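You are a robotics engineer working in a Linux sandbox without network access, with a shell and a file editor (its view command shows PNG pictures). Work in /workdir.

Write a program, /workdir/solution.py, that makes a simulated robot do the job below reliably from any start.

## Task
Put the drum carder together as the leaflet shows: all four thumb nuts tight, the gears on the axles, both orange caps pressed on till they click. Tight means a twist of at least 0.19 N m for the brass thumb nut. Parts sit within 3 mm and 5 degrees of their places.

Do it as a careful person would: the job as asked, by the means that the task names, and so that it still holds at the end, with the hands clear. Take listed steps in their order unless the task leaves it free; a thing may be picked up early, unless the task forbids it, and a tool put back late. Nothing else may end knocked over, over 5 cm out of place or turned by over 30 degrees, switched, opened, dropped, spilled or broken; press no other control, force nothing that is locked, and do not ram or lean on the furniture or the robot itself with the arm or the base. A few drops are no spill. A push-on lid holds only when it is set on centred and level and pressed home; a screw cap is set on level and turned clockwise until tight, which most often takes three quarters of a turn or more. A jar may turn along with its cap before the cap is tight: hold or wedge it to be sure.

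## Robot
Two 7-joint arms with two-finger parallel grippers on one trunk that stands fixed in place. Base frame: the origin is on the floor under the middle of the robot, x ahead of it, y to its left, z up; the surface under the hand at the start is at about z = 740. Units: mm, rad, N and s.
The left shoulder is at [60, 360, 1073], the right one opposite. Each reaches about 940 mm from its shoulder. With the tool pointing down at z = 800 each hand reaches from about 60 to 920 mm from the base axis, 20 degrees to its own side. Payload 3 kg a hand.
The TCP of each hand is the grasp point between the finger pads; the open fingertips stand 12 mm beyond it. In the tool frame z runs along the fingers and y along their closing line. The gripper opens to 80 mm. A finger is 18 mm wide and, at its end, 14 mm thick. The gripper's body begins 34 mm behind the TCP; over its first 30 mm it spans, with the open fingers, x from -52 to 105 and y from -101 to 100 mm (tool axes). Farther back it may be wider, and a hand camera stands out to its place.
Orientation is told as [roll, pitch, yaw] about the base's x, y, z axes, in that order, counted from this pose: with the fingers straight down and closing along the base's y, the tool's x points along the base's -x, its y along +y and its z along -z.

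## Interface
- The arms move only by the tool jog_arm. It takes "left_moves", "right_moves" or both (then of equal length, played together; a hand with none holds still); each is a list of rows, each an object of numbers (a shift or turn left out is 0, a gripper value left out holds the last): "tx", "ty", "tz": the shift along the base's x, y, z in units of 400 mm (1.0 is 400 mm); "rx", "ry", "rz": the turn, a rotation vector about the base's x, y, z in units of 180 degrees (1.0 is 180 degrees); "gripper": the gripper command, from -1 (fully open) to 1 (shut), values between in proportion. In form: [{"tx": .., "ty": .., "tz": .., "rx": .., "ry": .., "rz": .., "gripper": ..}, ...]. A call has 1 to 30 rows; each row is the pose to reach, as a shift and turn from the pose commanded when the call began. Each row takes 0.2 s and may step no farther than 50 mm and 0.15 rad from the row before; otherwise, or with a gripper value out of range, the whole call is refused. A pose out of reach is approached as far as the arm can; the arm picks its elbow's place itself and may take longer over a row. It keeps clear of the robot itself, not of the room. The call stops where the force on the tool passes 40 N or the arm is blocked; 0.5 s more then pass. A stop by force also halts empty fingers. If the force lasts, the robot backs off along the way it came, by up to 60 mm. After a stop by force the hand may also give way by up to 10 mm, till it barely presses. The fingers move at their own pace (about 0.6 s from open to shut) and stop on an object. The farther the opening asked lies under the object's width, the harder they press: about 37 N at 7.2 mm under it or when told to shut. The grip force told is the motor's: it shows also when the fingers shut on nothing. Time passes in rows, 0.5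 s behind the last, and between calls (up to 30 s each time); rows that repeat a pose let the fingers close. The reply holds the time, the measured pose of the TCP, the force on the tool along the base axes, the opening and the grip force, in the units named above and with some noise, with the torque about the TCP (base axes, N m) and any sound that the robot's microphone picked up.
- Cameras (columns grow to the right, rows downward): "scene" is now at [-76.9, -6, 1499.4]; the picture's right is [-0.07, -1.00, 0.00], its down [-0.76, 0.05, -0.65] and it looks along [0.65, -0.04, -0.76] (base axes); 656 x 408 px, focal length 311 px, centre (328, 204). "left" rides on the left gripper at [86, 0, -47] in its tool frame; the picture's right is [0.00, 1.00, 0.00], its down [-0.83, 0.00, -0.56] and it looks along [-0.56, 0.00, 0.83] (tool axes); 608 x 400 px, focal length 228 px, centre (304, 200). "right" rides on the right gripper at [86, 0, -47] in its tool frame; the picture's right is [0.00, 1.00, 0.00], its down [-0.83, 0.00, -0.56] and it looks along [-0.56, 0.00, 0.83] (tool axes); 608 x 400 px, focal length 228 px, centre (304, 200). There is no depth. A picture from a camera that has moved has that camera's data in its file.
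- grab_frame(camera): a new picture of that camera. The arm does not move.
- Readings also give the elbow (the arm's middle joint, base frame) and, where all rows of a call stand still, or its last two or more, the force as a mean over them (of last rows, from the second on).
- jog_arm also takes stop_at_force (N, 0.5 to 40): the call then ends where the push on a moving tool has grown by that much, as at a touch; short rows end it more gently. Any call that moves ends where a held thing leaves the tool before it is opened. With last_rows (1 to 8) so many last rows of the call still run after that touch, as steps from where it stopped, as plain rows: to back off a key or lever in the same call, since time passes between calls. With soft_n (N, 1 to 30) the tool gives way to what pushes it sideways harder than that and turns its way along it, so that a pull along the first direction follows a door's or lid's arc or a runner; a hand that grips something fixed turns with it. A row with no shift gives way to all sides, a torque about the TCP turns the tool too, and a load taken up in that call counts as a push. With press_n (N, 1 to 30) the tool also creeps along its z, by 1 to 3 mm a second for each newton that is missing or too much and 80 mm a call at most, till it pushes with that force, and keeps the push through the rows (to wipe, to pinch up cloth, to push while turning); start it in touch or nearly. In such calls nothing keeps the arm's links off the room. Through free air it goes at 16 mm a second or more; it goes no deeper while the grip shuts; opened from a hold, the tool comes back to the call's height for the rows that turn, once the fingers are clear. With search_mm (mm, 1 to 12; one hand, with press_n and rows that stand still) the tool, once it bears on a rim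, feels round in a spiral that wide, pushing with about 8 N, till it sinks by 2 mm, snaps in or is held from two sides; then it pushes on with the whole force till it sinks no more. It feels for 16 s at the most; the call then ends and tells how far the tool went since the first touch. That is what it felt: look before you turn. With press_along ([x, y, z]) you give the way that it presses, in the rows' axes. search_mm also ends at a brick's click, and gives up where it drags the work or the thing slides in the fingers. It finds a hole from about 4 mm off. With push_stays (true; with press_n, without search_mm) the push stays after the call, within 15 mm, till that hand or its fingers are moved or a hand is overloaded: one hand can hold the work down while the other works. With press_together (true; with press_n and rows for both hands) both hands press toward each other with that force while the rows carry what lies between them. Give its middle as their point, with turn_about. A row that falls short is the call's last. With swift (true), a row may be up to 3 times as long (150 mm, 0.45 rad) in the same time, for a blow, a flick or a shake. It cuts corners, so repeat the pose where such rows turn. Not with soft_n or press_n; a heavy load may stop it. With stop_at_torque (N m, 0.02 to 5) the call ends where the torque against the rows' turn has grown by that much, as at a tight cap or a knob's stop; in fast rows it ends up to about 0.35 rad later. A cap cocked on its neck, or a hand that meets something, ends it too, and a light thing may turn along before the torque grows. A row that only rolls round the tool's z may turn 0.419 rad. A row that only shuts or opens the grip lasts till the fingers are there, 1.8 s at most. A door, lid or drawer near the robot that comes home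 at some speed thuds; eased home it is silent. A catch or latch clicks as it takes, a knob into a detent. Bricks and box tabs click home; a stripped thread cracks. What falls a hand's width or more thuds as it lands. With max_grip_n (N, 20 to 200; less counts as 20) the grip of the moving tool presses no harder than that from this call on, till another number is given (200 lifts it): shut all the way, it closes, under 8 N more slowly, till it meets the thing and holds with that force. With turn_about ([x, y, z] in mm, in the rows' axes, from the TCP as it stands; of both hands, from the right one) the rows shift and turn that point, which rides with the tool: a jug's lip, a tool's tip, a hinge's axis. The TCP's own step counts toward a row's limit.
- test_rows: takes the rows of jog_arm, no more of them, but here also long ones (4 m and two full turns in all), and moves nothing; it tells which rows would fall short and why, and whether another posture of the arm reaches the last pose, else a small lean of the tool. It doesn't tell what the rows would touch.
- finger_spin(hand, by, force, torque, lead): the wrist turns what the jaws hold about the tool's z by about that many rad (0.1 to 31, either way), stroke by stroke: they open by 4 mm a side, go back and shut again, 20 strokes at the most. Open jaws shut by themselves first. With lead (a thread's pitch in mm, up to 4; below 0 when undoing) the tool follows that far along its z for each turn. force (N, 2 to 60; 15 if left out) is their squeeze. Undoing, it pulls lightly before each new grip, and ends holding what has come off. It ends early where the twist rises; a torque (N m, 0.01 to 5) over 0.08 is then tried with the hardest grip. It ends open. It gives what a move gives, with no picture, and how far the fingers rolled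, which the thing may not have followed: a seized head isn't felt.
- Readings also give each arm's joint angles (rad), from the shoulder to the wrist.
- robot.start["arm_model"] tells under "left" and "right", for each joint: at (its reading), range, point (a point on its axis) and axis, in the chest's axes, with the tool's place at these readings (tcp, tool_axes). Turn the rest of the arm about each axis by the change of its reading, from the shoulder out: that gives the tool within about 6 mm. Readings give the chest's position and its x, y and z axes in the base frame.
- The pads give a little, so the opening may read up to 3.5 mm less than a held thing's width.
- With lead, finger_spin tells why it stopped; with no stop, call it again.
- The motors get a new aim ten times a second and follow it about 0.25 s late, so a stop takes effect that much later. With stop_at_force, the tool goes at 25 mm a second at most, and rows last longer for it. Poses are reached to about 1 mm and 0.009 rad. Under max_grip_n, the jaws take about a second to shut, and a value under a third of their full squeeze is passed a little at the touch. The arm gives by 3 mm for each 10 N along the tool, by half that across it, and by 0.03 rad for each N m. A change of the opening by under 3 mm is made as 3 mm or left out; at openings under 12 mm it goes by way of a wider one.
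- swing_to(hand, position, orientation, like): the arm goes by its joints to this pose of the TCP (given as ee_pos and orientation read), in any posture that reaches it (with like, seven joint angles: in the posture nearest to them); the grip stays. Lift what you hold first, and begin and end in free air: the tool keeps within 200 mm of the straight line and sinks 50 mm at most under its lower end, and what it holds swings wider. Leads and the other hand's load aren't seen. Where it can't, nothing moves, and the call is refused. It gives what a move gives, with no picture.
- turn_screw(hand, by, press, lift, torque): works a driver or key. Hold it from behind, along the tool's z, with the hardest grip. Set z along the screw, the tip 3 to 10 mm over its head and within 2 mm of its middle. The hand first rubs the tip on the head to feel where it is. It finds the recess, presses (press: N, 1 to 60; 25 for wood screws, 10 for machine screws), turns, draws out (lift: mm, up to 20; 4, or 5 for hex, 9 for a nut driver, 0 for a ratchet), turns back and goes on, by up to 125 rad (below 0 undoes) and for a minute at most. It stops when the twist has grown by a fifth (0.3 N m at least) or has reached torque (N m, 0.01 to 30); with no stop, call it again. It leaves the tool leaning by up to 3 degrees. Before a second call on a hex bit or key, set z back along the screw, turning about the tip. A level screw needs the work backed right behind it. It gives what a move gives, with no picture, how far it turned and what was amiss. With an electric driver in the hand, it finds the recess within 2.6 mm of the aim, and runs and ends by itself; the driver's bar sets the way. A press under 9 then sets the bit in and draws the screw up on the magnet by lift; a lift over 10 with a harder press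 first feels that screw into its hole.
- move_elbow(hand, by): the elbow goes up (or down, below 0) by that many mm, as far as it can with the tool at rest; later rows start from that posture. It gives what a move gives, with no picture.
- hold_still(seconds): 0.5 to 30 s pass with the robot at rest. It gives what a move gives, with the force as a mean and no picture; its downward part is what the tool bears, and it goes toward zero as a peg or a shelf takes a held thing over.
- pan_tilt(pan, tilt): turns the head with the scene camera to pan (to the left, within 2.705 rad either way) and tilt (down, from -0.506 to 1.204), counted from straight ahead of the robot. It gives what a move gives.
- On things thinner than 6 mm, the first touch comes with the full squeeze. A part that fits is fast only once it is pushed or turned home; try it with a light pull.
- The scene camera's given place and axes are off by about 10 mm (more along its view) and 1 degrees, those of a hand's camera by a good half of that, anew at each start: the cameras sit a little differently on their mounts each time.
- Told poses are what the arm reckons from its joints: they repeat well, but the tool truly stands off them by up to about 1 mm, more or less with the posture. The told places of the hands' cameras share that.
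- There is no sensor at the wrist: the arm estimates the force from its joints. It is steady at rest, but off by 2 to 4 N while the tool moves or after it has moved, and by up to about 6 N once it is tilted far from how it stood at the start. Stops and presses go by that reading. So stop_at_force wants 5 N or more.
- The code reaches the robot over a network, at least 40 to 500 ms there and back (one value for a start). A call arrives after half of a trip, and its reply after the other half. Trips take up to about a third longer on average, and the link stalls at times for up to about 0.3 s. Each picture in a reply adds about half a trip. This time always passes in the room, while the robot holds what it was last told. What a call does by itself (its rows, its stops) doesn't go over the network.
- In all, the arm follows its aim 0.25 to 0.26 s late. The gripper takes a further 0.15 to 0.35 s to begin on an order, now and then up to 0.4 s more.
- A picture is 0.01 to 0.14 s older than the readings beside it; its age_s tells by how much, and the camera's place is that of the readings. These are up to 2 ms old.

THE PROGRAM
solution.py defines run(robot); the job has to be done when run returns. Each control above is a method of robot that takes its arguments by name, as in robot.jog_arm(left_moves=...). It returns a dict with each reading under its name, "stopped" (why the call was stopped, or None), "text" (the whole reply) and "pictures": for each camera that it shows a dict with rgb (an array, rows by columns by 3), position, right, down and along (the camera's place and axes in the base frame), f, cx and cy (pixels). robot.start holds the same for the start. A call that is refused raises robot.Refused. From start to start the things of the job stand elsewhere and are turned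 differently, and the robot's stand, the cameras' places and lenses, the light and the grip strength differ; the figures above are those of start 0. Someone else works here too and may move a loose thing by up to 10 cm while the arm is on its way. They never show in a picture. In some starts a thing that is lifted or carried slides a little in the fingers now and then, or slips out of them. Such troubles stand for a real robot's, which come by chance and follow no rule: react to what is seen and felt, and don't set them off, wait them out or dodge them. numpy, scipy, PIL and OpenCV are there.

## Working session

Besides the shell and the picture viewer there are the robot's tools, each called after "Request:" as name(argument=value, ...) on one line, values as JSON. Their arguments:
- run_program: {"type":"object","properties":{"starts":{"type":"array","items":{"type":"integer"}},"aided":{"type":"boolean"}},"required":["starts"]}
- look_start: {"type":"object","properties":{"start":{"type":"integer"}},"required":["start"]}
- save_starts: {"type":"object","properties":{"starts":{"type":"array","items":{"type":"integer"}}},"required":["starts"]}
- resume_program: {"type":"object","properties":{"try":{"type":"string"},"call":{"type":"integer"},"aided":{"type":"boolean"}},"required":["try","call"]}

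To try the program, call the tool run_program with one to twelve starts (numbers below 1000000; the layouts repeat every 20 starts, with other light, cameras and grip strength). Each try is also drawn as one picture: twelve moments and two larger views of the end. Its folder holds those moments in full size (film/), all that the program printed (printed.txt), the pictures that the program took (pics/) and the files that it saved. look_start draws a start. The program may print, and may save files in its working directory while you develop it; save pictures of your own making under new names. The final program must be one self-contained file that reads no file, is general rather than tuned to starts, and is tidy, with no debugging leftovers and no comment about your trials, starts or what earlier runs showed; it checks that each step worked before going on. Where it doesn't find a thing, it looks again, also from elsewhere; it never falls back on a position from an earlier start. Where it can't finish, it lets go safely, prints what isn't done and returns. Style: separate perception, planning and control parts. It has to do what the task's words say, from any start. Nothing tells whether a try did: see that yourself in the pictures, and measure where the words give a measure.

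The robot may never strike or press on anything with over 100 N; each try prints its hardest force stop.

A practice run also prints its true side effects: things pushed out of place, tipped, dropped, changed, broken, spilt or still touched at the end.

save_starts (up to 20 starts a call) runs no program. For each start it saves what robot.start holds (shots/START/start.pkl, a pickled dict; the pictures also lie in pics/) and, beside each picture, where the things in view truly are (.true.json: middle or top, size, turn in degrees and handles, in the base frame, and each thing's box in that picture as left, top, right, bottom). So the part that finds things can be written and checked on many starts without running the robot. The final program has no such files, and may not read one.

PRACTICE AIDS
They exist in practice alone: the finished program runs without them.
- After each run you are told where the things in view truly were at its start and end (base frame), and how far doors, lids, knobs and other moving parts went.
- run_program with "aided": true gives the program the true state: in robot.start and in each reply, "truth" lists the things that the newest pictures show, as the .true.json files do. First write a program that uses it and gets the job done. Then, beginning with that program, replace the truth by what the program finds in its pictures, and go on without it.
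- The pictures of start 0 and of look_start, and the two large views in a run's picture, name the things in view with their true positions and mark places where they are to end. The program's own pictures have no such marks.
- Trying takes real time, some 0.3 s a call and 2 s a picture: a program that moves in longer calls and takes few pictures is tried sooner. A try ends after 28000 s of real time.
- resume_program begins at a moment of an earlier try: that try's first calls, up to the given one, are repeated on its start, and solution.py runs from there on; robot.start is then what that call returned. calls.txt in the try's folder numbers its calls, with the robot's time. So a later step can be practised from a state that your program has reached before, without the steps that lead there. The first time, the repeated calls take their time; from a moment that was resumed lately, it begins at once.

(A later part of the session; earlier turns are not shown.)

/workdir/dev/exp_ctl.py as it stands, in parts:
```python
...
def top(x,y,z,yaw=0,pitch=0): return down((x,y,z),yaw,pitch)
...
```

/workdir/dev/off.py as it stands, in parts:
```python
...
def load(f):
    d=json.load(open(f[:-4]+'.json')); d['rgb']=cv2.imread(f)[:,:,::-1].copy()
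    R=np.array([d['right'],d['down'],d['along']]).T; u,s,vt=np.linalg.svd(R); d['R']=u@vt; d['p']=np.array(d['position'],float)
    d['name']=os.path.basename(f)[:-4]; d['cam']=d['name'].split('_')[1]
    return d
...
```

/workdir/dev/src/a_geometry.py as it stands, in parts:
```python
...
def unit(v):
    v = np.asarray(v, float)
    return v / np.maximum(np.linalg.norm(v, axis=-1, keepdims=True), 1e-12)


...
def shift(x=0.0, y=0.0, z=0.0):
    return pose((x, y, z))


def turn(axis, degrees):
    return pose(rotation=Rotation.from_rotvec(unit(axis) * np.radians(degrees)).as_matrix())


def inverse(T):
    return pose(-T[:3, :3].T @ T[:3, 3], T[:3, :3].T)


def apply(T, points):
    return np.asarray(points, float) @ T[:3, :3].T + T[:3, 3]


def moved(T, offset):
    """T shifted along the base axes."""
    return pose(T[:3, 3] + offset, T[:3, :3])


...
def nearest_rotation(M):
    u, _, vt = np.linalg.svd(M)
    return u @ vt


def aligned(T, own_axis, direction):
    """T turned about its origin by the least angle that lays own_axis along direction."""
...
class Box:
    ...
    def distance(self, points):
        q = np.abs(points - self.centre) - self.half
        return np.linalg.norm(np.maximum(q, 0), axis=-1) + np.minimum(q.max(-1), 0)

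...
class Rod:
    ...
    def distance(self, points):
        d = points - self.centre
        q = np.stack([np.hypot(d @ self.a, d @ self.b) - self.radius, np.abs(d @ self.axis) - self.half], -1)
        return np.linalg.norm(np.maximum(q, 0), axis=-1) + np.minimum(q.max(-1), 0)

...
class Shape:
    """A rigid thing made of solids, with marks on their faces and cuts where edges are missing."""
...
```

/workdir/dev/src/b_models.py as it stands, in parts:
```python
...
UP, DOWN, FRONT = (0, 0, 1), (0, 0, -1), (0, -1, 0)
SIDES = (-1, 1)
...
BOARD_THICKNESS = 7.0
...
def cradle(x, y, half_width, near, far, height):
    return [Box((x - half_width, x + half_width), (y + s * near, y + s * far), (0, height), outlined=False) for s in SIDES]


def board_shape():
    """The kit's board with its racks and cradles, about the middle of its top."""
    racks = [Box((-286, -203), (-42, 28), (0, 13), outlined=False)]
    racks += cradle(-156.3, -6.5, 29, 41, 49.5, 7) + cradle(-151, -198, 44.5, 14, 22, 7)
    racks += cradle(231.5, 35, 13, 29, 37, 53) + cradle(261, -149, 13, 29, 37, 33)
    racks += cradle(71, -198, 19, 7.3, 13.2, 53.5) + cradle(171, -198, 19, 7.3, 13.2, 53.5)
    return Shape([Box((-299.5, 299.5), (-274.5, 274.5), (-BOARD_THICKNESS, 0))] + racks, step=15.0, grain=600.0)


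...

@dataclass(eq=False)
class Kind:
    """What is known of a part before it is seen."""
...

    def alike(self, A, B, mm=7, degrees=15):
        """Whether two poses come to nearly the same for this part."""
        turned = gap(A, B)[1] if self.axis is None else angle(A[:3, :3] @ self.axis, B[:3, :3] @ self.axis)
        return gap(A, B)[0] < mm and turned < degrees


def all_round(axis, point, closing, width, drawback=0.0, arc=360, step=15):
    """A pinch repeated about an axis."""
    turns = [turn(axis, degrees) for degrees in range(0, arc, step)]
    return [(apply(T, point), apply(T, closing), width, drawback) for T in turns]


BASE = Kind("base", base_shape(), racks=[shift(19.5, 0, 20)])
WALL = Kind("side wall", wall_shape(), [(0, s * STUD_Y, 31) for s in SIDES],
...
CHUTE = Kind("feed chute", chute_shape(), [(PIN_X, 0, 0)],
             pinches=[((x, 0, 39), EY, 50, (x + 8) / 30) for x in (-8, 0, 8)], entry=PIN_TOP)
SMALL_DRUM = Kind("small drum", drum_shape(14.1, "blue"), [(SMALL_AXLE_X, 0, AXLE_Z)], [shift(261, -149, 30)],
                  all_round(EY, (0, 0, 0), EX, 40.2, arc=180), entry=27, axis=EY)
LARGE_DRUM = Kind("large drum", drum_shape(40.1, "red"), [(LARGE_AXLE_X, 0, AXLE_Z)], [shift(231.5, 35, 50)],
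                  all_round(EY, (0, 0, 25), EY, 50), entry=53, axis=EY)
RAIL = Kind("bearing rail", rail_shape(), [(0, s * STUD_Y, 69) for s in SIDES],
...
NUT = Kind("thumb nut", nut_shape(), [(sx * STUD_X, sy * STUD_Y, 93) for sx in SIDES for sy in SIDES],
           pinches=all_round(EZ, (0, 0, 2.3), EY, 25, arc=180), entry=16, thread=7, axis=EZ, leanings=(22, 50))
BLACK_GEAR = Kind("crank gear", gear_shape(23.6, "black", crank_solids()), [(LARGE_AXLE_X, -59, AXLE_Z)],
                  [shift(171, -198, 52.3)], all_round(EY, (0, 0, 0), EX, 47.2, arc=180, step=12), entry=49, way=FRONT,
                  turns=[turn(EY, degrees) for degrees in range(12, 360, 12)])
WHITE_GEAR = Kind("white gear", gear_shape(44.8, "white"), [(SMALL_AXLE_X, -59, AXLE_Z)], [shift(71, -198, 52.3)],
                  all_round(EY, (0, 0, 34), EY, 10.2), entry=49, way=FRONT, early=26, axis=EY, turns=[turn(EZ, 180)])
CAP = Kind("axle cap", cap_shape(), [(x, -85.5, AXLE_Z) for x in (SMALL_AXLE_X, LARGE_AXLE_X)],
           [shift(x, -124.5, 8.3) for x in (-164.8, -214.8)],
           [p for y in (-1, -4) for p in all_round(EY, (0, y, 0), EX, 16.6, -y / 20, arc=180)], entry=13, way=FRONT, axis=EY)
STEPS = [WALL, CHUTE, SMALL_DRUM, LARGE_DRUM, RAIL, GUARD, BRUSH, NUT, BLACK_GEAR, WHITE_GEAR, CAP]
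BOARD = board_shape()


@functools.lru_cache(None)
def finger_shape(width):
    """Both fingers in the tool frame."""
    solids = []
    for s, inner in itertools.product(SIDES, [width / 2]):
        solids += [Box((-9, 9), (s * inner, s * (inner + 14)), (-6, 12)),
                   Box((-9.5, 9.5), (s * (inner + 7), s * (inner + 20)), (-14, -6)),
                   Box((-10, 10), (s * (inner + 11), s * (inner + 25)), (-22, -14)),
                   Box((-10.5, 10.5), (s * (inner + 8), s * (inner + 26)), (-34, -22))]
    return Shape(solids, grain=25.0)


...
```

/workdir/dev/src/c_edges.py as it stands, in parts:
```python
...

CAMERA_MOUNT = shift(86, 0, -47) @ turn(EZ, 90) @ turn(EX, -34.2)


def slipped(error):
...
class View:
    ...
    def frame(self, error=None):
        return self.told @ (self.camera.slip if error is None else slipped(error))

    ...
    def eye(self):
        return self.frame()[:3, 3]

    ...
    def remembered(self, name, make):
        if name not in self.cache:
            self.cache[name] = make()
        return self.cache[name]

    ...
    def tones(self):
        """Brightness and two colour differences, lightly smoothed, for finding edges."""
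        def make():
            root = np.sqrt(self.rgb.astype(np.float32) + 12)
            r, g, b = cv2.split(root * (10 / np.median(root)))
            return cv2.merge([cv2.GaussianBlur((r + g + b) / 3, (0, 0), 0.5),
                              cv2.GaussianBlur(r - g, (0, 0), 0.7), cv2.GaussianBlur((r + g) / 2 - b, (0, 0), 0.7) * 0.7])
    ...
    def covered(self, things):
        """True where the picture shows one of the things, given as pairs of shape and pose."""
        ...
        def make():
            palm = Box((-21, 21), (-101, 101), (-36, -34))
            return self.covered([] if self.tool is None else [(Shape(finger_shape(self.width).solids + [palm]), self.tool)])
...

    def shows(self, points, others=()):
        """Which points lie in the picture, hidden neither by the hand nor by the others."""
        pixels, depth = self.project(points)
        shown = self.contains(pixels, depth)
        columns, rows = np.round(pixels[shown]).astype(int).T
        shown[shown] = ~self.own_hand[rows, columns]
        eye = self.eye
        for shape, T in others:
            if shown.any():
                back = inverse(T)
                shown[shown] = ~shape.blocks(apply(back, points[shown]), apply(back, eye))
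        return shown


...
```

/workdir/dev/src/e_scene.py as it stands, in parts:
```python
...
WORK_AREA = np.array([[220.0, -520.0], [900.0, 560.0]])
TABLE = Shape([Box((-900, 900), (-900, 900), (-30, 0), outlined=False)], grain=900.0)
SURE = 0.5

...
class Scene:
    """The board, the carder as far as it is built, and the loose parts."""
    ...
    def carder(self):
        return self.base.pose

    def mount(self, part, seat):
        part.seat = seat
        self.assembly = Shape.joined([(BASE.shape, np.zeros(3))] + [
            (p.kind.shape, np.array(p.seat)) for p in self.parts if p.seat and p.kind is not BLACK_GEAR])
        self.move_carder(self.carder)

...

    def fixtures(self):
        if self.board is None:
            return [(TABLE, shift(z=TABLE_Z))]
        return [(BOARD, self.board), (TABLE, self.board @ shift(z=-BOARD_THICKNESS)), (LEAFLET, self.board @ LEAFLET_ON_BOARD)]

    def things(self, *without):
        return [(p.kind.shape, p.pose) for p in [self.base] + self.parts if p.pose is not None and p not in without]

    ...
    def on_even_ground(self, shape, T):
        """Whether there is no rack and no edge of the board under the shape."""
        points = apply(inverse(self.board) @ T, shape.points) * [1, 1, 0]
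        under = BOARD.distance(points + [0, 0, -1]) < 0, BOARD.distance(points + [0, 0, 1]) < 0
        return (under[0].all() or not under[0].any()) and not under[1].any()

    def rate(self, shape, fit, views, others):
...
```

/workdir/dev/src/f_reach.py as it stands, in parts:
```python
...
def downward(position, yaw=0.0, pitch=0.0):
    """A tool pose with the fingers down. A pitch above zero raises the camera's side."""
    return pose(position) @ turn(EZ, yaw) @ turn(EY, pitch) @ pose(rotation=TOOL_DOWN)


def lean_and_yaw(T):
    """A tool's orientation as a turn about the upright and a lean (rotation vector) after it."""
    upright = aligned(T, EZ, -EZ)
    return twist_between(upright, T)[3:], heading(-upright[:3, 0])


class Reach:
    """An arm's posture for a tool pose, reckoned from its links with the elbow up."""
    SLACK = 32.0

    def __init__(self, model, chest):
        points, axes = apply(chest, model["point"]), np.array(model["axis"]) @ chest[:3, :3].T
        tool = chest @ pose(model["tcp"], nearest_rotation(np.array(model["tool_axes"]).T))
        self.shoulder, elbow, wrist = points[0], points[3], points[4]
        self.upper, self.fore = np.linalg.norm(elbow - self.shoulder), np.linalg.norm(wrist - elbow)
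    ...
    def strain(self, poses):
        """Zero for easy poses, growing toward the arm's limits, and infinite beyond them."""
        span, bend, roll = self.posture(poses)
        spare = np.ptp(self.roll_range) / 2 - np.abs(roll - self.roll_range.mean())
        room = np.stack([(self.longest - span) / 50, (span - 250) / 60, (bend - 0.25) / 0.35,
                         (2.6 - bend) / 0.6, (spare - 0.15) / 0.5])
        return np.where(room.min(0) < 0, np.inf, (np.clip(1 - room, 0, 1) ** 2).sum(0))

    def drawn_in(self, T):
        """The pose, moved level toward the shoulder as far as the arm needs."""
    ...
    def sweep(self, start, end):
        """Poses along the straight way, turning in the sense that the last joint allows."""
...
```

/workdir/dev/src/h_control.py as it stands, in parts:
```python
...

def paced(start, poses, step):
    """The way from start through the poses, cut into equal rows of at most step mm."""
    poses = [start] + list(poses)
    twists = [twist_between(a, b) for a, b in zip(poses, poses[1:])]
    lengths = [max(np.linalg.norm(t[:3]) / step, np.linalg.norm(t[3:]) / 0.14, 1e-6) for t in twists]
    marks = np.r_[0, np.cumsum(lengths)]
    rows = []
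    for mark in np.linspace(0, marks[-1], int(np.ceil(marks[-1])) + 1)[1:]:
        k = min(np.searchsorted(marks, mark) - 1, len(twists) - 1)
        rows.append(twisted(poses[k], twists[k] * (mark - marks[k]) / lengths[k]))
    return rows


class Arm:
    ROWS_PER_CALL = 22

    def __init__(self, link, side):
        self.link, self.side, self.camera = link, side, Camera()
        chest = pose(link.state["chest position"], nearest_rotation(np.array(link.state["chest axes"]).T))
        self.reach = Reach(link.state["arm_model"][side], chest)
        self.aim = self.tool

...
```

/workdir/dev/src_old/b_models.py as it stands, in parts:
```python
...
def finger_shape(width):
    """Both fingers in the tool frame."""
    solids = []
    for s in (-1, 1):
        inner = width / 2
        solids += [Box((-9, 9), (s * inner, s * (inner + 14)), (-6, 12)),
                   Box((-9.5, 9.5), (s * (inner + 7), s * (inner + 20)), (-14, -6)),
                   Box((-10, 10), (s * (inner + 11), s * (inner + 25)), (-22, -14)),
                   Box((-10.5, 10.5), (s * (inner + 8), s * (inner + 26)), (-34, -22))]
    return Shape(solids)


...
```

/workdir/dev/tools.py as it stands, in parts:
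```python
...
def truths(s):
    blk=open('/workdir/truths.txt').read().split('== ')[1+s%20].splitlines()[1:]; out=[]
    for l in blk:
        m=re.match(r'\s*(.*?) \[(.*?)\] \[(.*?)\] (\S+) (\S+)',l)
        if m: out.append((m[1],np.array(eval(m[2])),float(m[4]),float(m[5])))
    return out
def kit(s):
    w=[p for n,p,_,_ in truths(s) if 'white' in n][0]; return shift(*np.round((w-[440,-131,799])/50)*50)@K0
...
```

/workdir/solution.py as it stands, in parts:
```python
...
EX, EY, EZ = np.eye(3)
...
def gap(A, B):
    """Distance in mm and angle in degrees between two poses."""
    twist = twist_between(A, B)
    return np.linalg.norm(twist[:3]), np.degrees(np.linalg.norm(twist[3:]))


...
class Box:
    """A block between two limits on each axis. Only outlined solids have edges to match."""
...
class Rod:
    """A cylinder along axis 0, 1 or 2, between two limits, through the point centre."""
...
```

```bash
cd /workdir; python - <<'E'
s=open('dev/src/b_models.py').read()
a=s.index('def board_shape'); b=s.index('@dataclass(eq=False)\nclass Kind')
s=s[:a]+'''# The kit's board, the racks on it and the leaflet that leans behind them, about the middle of the board's top.
BOARD = Shape([Box((-299.5, 299.5), (-274.5, 274.5), (-BOARD_THICKNESS, 0))], step=15.0, grain=600.0)
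RACKS = Shape([Box((-286, -203), (-42, 28), (0, 13))]
              + cradle(-156.3, -6.5, 29, 41, 49.5, 7) + cradle(-151, -198, 44.5, 14, 22, 7)
              + cradle(231.5, 35, 13, 29, 37, 53) + cradle(261, -149, 13, 29, 37, 33)
              + cradle(71, -198, 19, 7.3, 13.2, 53.5) + cradle(171, -198, 19, 7.3, 13.2, 53.5))
LEAFLET = Shape([Box((-218, 222), (0, 315), (-80, 0))], grain=600.0)
LEAFLET_ON_BOARD = shift(0, 100, 0) @ turn(EX, 60)
TABLE = Shape([Box((-900, 900), (-900, 900), (-200, -BOARD_THICKNESS))], grain=1800.0)


'''+s[b:]
s=s.replace("(0, height), outlined=False) for s in SIDES]","(0, height)) for s in SIDES]").replace("BOARD = board_shape()\n","")
s=s.replace('''def all_round(axis, point, closing, width, drawback=0.0, arc=360, step=15):
    """A pinch repeated about an axis."""
    turns = [turn(axis, degrees) for degrees in range(0, arc, step)]
    return [(apply(T, point), apply(T, closing), width, drawback) for T in turns]


''','')
s=s.replace("all_round(EY, (0, 0, 0), EX, 40.2, arc=180)","[((0, 0, 0), EX, 40.2, 0)]").replace("all_round(EY, (0, 0, 25), EY, 50)","[((0, 0, 25), EY, 50, 0)]")
s=s.replace("all_round(EZ, (0, 0, 2.3), EY, 25, arc=180)","[((0, 0, 2.3), EY, 25, 0)]").replace("all_round(EY, (0, 0, 34), EY, 10.2)","[((0, 0, 34), EY, 10.2, 0)]")
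s=s.replace("all_round(EY, (0, 0, 0), EX, 47.2, arc=180, step=12), entry=49, way=FRONT,\n                  turns","[((0, 0, 0), apply(turn(EY, degrees), EX), 47.2, 0) for degrees in range(0, 180, 12)],\n                  entry=49, way=FRONT, turns")
s=s.replace("[p for y in (-1, -4) for p in all_round(EY, (0, y, 0), EX, 16.6, -y / 20, arc=180)]","[((0, y, 0), EX, 16.6, -y / 20) for y in (-1, -4)]")
s=s.replace('''    def alike(''','''    def spun(self, T):
        """Poses that come to the same as T."""
        if self.axis is None:
            return [T]
        level = np.cross(EZ, T[:3, :3] @ self.axis)
        T = aligned(T, EX, np.sign(level @ T[:3, 0] + 1e-9) * level) if np.linalg.norm(level) > 0.02 else T
        return [T @ turn(self.axis, degrees) for degrees in range(0, 360, 15)]

    def alike(''')
s=s.replace("    return Shape(solids, grain=25.0)\n","    return Shape(solids)\n")
a=s.index('@functools.lru_cache(None)\ndef hand_shape')
s=s[:a]+'''PALM = Shape([Box((-21, 21), (-101, 101), (-50, -34)), Box((-26, 26), (-102, 102), (-75, -50)),
              Box((-32, 32), (-102, 102), (-104, -75)), Box((-52, -26), (-18, 18), (-82, -45)),
              Box((78, 107), (-15, 15), (-84, -49)), Box((26, 78), (-15, 15), (-110, -60)),
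              Rod(2, 48, (-150, -104)), Rod(2, 85, (-260, -150))], grain=25.0)
'''
open('dev/src/b_models.py','w').write(s)

s=open('dev/src/c_edges.py').read()
a=s.index("        def make():\n            palm"); b=s.index("    def shows")
s=s[:a]+'''        hand = [finger_shape(round(self.width)), PALM_FACE]
        return self.remembered("hand", lambda: self.covered([] if self.tool is None else [(s, self.tool) for s in hand]))

'''+s[b:]
s=s.replace('''CAMERA_MOUNT = shift(86, 0, -47) @ turn(EZ, 90) @ turn(EX, -34.2)
''','''CAMERA_MOUNT = shift(86, 0, -47) @ turn(EZ, 90) @ turn(EX, -34.2)
PALM_FACE = Shape([Box((-21, 21), (-101, 101), (-36, -34))], grain=300.0)
''')
open('dev/src/c_edges.py','w').write(s)

s=open('dev/src/e_scene.py').read()
s=s.replace('TABLE = Shape([Box((-900, 900), (-900, 900), (-30, 0), outlined=False)], grain=900.0)\n','')
a=s.index("    def fixtures"); b=s.index("    def things")
s=s[:a]+'''    def fixtures(self):
        return [(BOARD, self.board), (TABLE, self.board), (LEAFLET, self.board @ LEAFLET_ON_BOARD), (RACKS, self.board)]

'''+s[b:]
s=s.replace('''        under = BOARD.distance(points + [0, 0, -1]) < 0, BOARD.distance(points + [0, 0, 1]) < 0
        return (under[0].all() or not under[0].any()) and not under[1].any()
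''','''        over_board = BOARD.distance(points - EZ) < 0
        return over_board.all() == over_board.any() and RACKS.distance(points + EZ).min() > 0
''')
open('dev/src/e_scene.py','w').write(s)
E
cat > dev/src/g_planner.py <<'E'


# =====================================================================================
# Planning: which hand takes which part, how it holds it, and which way it goes
# =====================================================================================

STEEPEST_LEAN = 62.0
LET_GO_GAP = 4.0
BACKSTOP_OPENING, BACKSTOP_Y = 56.0, 50.5


def backed(T, distance):
    """The tool drawn back along its own axis."""
    return T @ shift(z=-distance)


def raised(T, height):
    return moved(T, EZ * height)


class Obstacles:
    """What a hand and its load have to keep clear of."""
    FAR = 30.0

    def __init__(self, scene, *without):
        *slabs, racks = scene.fixtures()
        self.cloud = np.vstack([apply(T, shape.points) for shape, T in scene.things(*without) + [racks]])
        self.slabs = [(shape, inverse(T)) for shape, T in slabs]

    def room_from_things(self, shape, T):
        local = apply(inverse(T), self.cloud)
        near = local[((local > shape.low - self.FAR) & (local < shape.high + self.FAR)).all(1)]
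        return min(self.FAR, shape.distance(near).min()) if len(near) else self.FAR

    def room(self, shape, T):
        return min([self.room_from_things(shape, T)]
                   + [slab.distance(apply(back @ T, shape.points)).min() for slab, back in self.slabs])

    def room_for_hand(self, poses, width, load=None, enough=-np.inf):
        """The least room along the poses. The palm, being far from the TCP, counts 2 mm thicker."""
        least = self.FAR
        for T in poses:
            least = min(least, self.room(finger_shape(round(width)), T), self.room(PALM, T) - 2,
                        self.room(load[0], T @ load[1]) if load else least)
            if least < enough:
                break
        return least


def hands_clash(A, B):
    """Whether two tools stand nearer to each other than the robot lets them."""
    wrists = np.linalg.norm(backed(A, 210)[:3, 3] - backed(B, 210)[:3, 3])
    return wrists < 215 or min(PALM.distance(apply(inverse(P) @ Q, PALM.points)).min() for P, Q in ((A, B), (B, A))) < 0


def route(reach, start, end, obstacles, width, load=None):
    """Legs from start to end (up, across and down), as low as is safe, or None."""
    near = gap(start, end)[0] < 110 and gap(start, end)[1] < 25
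    lowest = min(start[2, 3], end[2, 3])
    for height, detour in sorted(itertools.product(range(0, 330, 30), (0, 90, 180)), key=sum):
        a, b = (T if T[2, 3] >= lowest + height else reach.drawn_in(raised(T, lowest + height - T[2, 3])) for T in (start, end))
        across = reach.sweep(a, b)
        if detour:
            bulge = np.sin(np.pi * np.arange(1, len(across) + 1) / len(across))
            across = [moved(T, detour * k * unit((reach.shoulder - T[:3, 3]) * [1, 0, 0])) for T, k in zip(across, bulge)]
        across = [reach.drawn_in(T) for T in across[:-1]] + [b]
        margin = 7 if near else 16
        if (np.isfinite(reach.strain(across[:-1] + [end])).all()
                and obstacles.room_for_hand([a] + paced(a, across, 20, 0.1), width, load, margin) >= margin
                and obstacles.room_for_hand(paced(b, [end], 15), width, load, 1) >= 1):
            return [[a], across, [end]]
    return None


def outlooks(reach, T, obstacles, width, load=None, heights=(35, 75, 120)):
    """Up to three poses about T, with the same orientation, that are safe to look from."""
    toward_camera, aside = (unit(T[:3, k] * [1, 1, 0]) for k in (0, 1))
    found = []
    for offsets in ([45 * aside, 30 * aside - 35 * toward_camera], [-45 * aside, -30 * aside - 35 * toward_camera],
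                    [35 * toward_camera, -40 * toward_camera]):
        for height, offset in itertools.product(heights, offsets):
            place = reach.drawn_in(moved(T, offset + height * EZ))
            if np.isfinite(reach.strain(place)) and obstacles.room_for_hand([place], width, load) >= 12:
                found.append(place)
                break
    return found


@dataclass(eq=False)
class Hold:
    """The tool's pose in a part's frame."""
    tool: np.ndarray
    width: float
    cost: float


@functools.lru_cache(None)
def holds_of(kind):
    holds = []
    for point, closing, width, drawback in kind.pinches:
        square = np.cross(closing, EY if abs(closing[1]) < 0.5 else EX)
        for degrees, depth in itertools.product(range(0, 360, 10), (3, 6, 8.5)):
            z = apply(turn(closing, degrees), unit(square))
            tools = [pose(np.array(point) - depth * z, np.column_stack([np.cross(y, z), y, z])) for y in (closing, -closing)]
            if finger_shape(round(width + 1)).distance(apply(inverse(tools[0]), kind.shape.points)).min() > 0:
                holds += [Hold(tool, width, drawback + (depth - 3) / 15) for tool in tools]
    return holds


@dataclass(eq=False)
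class Goal:
    """Where a part is to be put: a seat in the carder, or a spot on the board."""
    frame: np.ndarray           # the carder's or the board's pose
    place: np.ndarray           # the part's pose in that frame
    way: np.ndarray = None
    entry: float = 0.0
    seat: tuple = None
    cost: float = 0.0

    def pose(self, out=0.0):
        """The part's pose in the base frame while it is still so far out."""
        return self.frame @ moved(self.place, out * np.array(self.way))


@dataclass(eq=False)
class Pick:
    part: Part
    pose: np.ndarray
    opening: float


@dataclass(eq=False)
class Put:
    goal: Goal
    short: float                # how far before the goal the fingers have to let go
    backstop: float = None      # where along the carder the other hand stands behind it


@dataclass(eq=False)
class Plan:
    side: str
    hold: Hold
    pick: Pick
    put: Put


def backstop_pose(carder, x, distance=0.0):
    return carder @ downward((x, BACKSTOP_Y + distance, 76), -90)


def crowding(room):
    return 1.5 * (max(0.0, 4.5 - room) / 3.5) ** 2 if room >= 0.9 else np.inf


def cheapest(estimates, examine):
    """The best of some options, given lower bounds of their costs and a dear way to tell the rest."""
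    best, found = np.inf, None
    for k in np.argsort(estimates):
        if estimates[k] >= best:
            break
        extra, result = examine(k)
        if estimates[k] + extra < best:
            best, found = estimates[k] + extra, result
    return best, found


class Planner:
    def __init__(self, scene, reaches):
        self.scene, self.reaches = scene, reaches

    def seat_goals(self, kind, seats):
        return [Goal(self.scene.carder, T, kind.way, kind.entry - kind.thread, seat, min(2.0, (gap(np.eye(4), way_round)[1] / 60) ** 2))
                for seat in seats for way_round in [np.eye(4), *kind.turns]
                for T in kind.spun(pose(np.array(seat) + kind.thread * np.array(kind.way)) @ way_round)]

    def effort(self, side, tools, way, clear):
        """What it costs an arm to stand at each of the poses and to move that far from them."""
        lean = np.degrees(np.arccos(np.clip(-tools[..., 2, 2], -1, 1)))
        cost, upright = np.full(lean.shape, np.inf), lean < STEEPEST_LEAN
        out = tools.copy()
        out[..., :3, 3] += way * clear
        cost[upright] = (lean[upright] / 45) ** 2 + sum(self.reaches[side].strain(T[upright]) for T in (tools, out)) / 2
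        return cost

    def examine_pick(self, part, part_pose, hold):
        tool, around = part_pose @ hold.tool, self.obstacles()
        options = []
        for finger_gap, drawback in ((8, 0.0), (4.5, 0.5)):
            opening = hold.width + 2 * finger_gap
            room = around.room_for_hand([backed(tool, d) for d in (0, 10, 25, 50)], opening, enough=0.9)
            options.append((drawback + crowding(room), opening))
            if room > 4.5:
                break
        cost, opening = min(options)
        if np.isfinite(cost) and self.obstacles(part).room_for_hand([raised(tool, d) for d in (12, 30, 60)], hold.width) < 0.9:
            cost = np.inf
        return cost, Pick(part, part_pose, opening)

    def examine_put(self, side, part, goal, hold):
        kind, around = part.kind, self.obstacles(part)
        if goal.seat is None and around.room_from_things(kind.shape, goal.pose()) < 12:
            return np.inf, None
        for short in np.arange(0, kind.early + 0.1 if goal.seat else 1, 2.0):
            tool = goal.pose(short) @ hold.tool
            room = around.room_for_hand([backed(tool, d) for d in (0, 10, 25, 50)], hold.width + 2 * LET_GO_GAP, enough=0.9)
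            if room >= (0.9 if short + 2 > kind.early or goal.seat is None else 2.0):
                break
        else:
            return np.inf, None
        outs = np.linspace(short, goal.entry + 10, 6)
        cost = short / 15 + crowding(min(room, around.room_for_hand([goal.pose(d) @ hold.tool for d in outs], hold.width, enough=0.9)))
        if goal.way != FRONT or not np.isfinite(cost):
            return cost, Put(goal, short)
        for x in sorted((-10, -3, 4, 10), key=lambda x: abs(x - goal.seat[0])):
            behind = backstop_pose(self.scene.carder, x)
            if (np.isfinite(self.reaches[other(side)].strain([behind, raised(behind, 50)])).all()
                    and not any(hands_clash(behind, goal.pose(d) @ hold.tool) for d in (short - 6, goal.entry))):
                return cost, Put(goal, short, x)
        return cost + 20, Put(goal, short)

    def transfer(self, parts, goals, handicap=lambda side, tool: 0.0):
        """The cheapest plan that takes one of the parts to one of the goals, or None."""
        self.obstacles = functools.lru_cache(None)(functools.partial(Obstacles, self.scene))
        holds = holds_of(parts[0].kind)
        tools = np.array([hold.tool for hold in holds])[:, None]
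        sources = [(part, T) for part in parts for T in part.kind.spun(part.pose)]
        ways = np.array([goal.frame[:3, :3] @ goal.way * (goal.entry + 10) for goal in goals])
        options = []
        for side in self.reaches:
            picks = self.effort(side, np.array([T for _, T in sources]) @ tools, EZ, 60)
            puts = self.effort(side, np.array([goal.pose() for goal in goals]) @ tools, ways, 1) + [goal.cost for goal in goals]
            options += [(side, *option) for option in zip(holds, picks, puts)]

        def examine(k):
            side, hold, picks, puts = options[k]

            def examine_source(i):
                cost, pick = self.examine_pick(*sources[i], hold)
                return cost + handicap(side, sources[i][1] @ hold.tool), pick

            pick_cost, pick = cheapest(picks, examine_source)
            if pick is None:
                return np.inf, None
            put_cost, put = cheapest(puts, lambda i: self.examine_put(side, pick.part, goals[i], hold))
            return pick_cost - picks.min() + put_cost - puts.min(), Plan(side, hold, pick, put)

        return cheapest([hold.cost + picks.min() + puts.min() for _, hold, picks, puts in options], examine)[1]


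def other(side):
    return "right" if side == "left" else "left"
E
python - <<'E'
s=open('/workdir/dev/src/h_control.py').read()
a=s.index('def paced'); b=s.index('class Arm')
p=s[a:b].replace("def paced(start, poses, step):","def paced(start, poses, step, radians=0.14):").replace("/ 0.14, 1e-6","/ radians, 1e-6").replace("at most step mm","at most step mm and so many radians")
open('/workdir/dev/src/h_control.py','w').write(s[:a]+s[b:])
s=open('/workdir/dev/src/f_reach.py').read()
s=s.replace("class Reach:",p+"class Reach:")
open('/workdir/dev/src/f_reach.py','w').write(s)
E
cat >> dev/tools.py <<'E'
def reaches_of(s):
    st=pickle.load(open(f'/workdir/shots/{s%20}/start.pkl','rb')); chest=pose(st["chest position"], nearest_rotation(np.array(st["chest axes"]).T))
    return {c:Reach(st['arm_model'][c],chest) for c in ('left','right')}
def true_scene(s):
    sc=Scene(); K=kit(s); sc.board=K@shift(-36.5,-.5,747); sc.base.pose=sc.board@BASE.racks[0]
    for kind in STEPS:
        ps=[p for p in sc.parts if p.kind is kind]
        for p,r in zip(ps,kind.racks): p.pose=sc.board@r
        if not kind.racks:
            for p,(n,c,y,t) in zip(ps,[t for t in truths(s) if kind.name in t[0]]):
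                if kind is CHUTE and t>30: R=turn(EZ,y)@turn(EY,t)
                else: R=turn(K[:3,0],t)@turn(EZ,y)
                p.pose=shift(*c)@R@shift(*-kind.shape.centre)
    return sc
def tdesc(T,F):
    l,y=lean_and_yaw(inverse(F)@T); return f"{np.round((inverse(F)@T)[:3,3]).astype(int)} y{y:.0f} l{np.degrees(l[:2]).round().astype(int)}"
E
cat > /tmp/t.py <<'E'
exec(open('dev/tools.py').read())
import time
for s in map(int,sys.argv[1:]):
    sc=true_scene(s); pl=Planner(sc,reaches_of(s)); print('start',s,sc.board[:2,3])
    for kind in STEPS:
        for _ in kind.seats:
            t=time.time(); parts=[p for p in sc.parts if p.kind is kind and not p.seat]; seats=[x for x in kind.seats if x not in [p.seat for p in sc.parts if p.kind is kind]]
            P=pl.transfer(parts,pl.seat_goals(kind,seats))
            if P is None: print(' ',kind.name,'NONE',round(time.time()-t,1)); part,seat=parts[0],seats[0]
            else:
                part,seat=P.pick.part,P.put.goal.seat
                print(f'  {kind.name:12s}',P.side[0],'pick',tdesc(P.pick.pose@P.hold.tool,sc.board),'o%.0f'%P.pick.opening,'| put',tdesc(P.put.goal.pose()@P.hold.tool,sc.carder),'short',P.put.short,'bs',P.put.backstop,'gc %.1f'%P.put.goal.cost,round(time.time()-t,1))
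            part.pose=sc.carder@shift(*seat); sc.mount(part,seat)
E
export OMP_NUM_THREADS=1; timeout 550 python /tmp/t.py 0 > /tmp/o1 2>&1 & timeout 550 python /tmp/t.py 4 > /tmp/o2 2>&1; wait; cat /tmp/o1 /tmp/o2
```

```text
start 0 [ 650.8  -125.13]
  side wall    l pick [-268  -32   58] y90 l[0 0] o30 | put [-25 -34  55] y-0 l[0 0] short 0.0 bs None gc 0.0 0.9
  side wall    r pick [-222   -8   58] y-90 l[10  0] o30 | put [-1 34 55] y-180 l[  0 -10] short 0.0 bs None gc 0.0 0.2
  feed chute   l pick [-271 -198   42] y0 l[  0 -10] o66 | put [-111    0   42] y0 l[  0 -10] short 0.0 bs None gc 0.0 0.5
  small drum   r pick [ 259 -149   36] y-90 l[  0 -15] o56 | put [-51   0  62] y-90 l[0 0] short 0.0 bs None gc 0.0 4.9
  large drum   r pick [225  35  77] y180 l[ 0 -5] o66 | put [11  0 84] y180 l[ 0 -5] short 0.0 bs None gc 0.0 0.3
  bearing rail r pick [-176  -84   26] y-90 l[0 0] o30 | put [-77  34  80] y180 l[0 0] short 4.0 bs None gc 0.0 6.0
  bearing rail r pick [-136  -88   22] y-90 l[40  0] o30 | put [-81 -34  77] y-180 l[  0 -40] short 0.0 bs None gc 0.0 3.8
  drum guard   r pick [-186 -163   20] y90 l[0 0] o30 | put [-76  36  90] y90 l[0 0] short 2.0 bs None gc 0.0 4.6
  brush bar    r pick [-118 -162   18] y90 l[0 0] o30 | put [76 36 87] y90 l[0 0] short 4.0 bs None gc 0.0 3.2
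  thumb nut    r pick [-209 -311   11] y-72 l[0 0] o41 | put [-76 -34 111] y105 l[0 0] short 0.0 bs None gc 0.0 17.1
  thumb nut    r pick [ 136 -119   18] y112 l[-9 -4] o41 | put [ 76 -33 111] y105 l[-10  -3] short 0.0 bs None gc 0.0 18.5
  thumb nut    l pick [ -57 -285   12] y-90 l[-9  0] o41 | put [-75  31 110] y105 l[19  5] short 0.0 bs None gc 0.0 12.2
  thumb nut    r pick [-131 -287   11] y-90 l[23  0] o41 | put [ 75  33 111] y-150 l[ 5 -9] short 0.0 bs None gc 0.0 4.5
  crank gear   l pick [ 172 -199   55] y-92 l[20 12] o63 | put [ 19 -60  59] y-92 l[20 12] short 0.0 bs None gc 0.0 31.9
  white gear   l pick [  47 -198   82] y-0 l[0 5] o26 | put [-89 -59  61] y-0 l[  0 -40] short 14.0 bs 4 gc 0.0 138.8
  axle cap     l pick [-165 -128   17] y90 l[0 0] o33 | put [ 20 -90  65] y90 l[ 0 15] short 0.0 bs None gc 0.0 48.1
  axle cap     r pick [-215 -130   17] y-90 l[10  0] o33 | put [-53 -91  65] y-89 l[ 10 -15] short 0.0 bs None gc 0.0 24.8
start 4 [600.8   24.87]
  side wall    l pick [-222   -7   58] y90 l[-10   0] o30 | put [  1 -34  55] y0 l[ 0 10] short 0.0 bs None gc 0.0 0.6
  side wall    l pick [-268   -7   58] y90 l[-10   0] o30 | put [ 1 34 55] y0 l[ 0 10] short 0.0 bs None gc 0.0 0.1
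  feed chute   l pick [-209 -296   39] y36 l[-8 25] o66 | put [-112    0   42] y-180 l[  0 -30] short 0.0 bs None gc 0.0 0.3
  small drum   l pick [ 261 -149   33] y90 l[0 0] o56 | put [-50   0  59] y90 l[ 0 15] short 0.0 bs None gc 0.0 0.8
  large drum   r pick [225  35  77] y180 l[ 0 -5] o66 | put [11  0 84] y180 l[ 0 -5] short 0.0 bs None gc 0.0 0.4
  bearing rail l pick [-176   69   23] y90 l[0 0] o30 | put [ 77 -34  78] y-0 l[0 0] short 0.0 bs None gc 0.0 1.4
  bearing rail l pick [-136   71   25] y90 l[-10   0] o30 | put [78 34 80] y0 l[ 0 10] short 0.0 bs None gc 0.0 1.2
  drum guard   r pick [-186 -235   20] y-90 l[0 0] o30 | put [-76 -36  90] y-90 l[0 0] short 2.0 bs None gc 0.0 4.4
  brush bar    r pick [-118 -163   18] y90 l[0 0] o30 | put [76 36 87] y90 l[0 0] short 4.0 bs None gc 0.0 4.2
  thumb nut    l pick [-251 -179   18] y102 l[-10  -2] o41 | put [-75 -33 111] y30 l[-5  9] short 0.0 bs None gc 0.0 18.1
  thumb nut    l pick [  99 -141   17] y112 l[-19  -7] o41 | put [-73  35 110] y30 l[-10  17] short 0.0 bs None gc 0.0 38.6
  thumb nut    r pick [-112 -285   13] y-90 l[24  0] o34 | put [ 75 -31 110] y-75 l[-19  -5] short 0.0 bs None gc 0.0 20.3
  thumb nut    r pick [ -63 -285   12] y-90 l[20  0] o41 | put [ 78  36 107] y-135 l[-21  21] short 0.0 bs None gc 0.0 3.6
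  crank gear   l pick [ 172 -199   55] y-92 l[20 12] o63 | put [ 19 -60  59] y-94 l[21 23] short 0.0 bs None gc 0.0 32.2
  white gear   l pick [  47 -198   82] y-0 l[0 5] o26 | put [-89 -59  61] y-0 l[  0 -40] short 14.0 bs 4 gc 0.0 118.6
  axle cap     r pick [-165 -130   17] y-90 l[10  0] o33 | put [-55 -91  64] y-87 l[ 10 -30] short 0.0 bs -10 gc 0.0 33.0
  axle cap     l pick [-215 -129   17] y90 l[0 0] o33 | put [ 20 -90  65] y90 l[ 0 15] short 0.0 bs None gc 0.0 16.7
```

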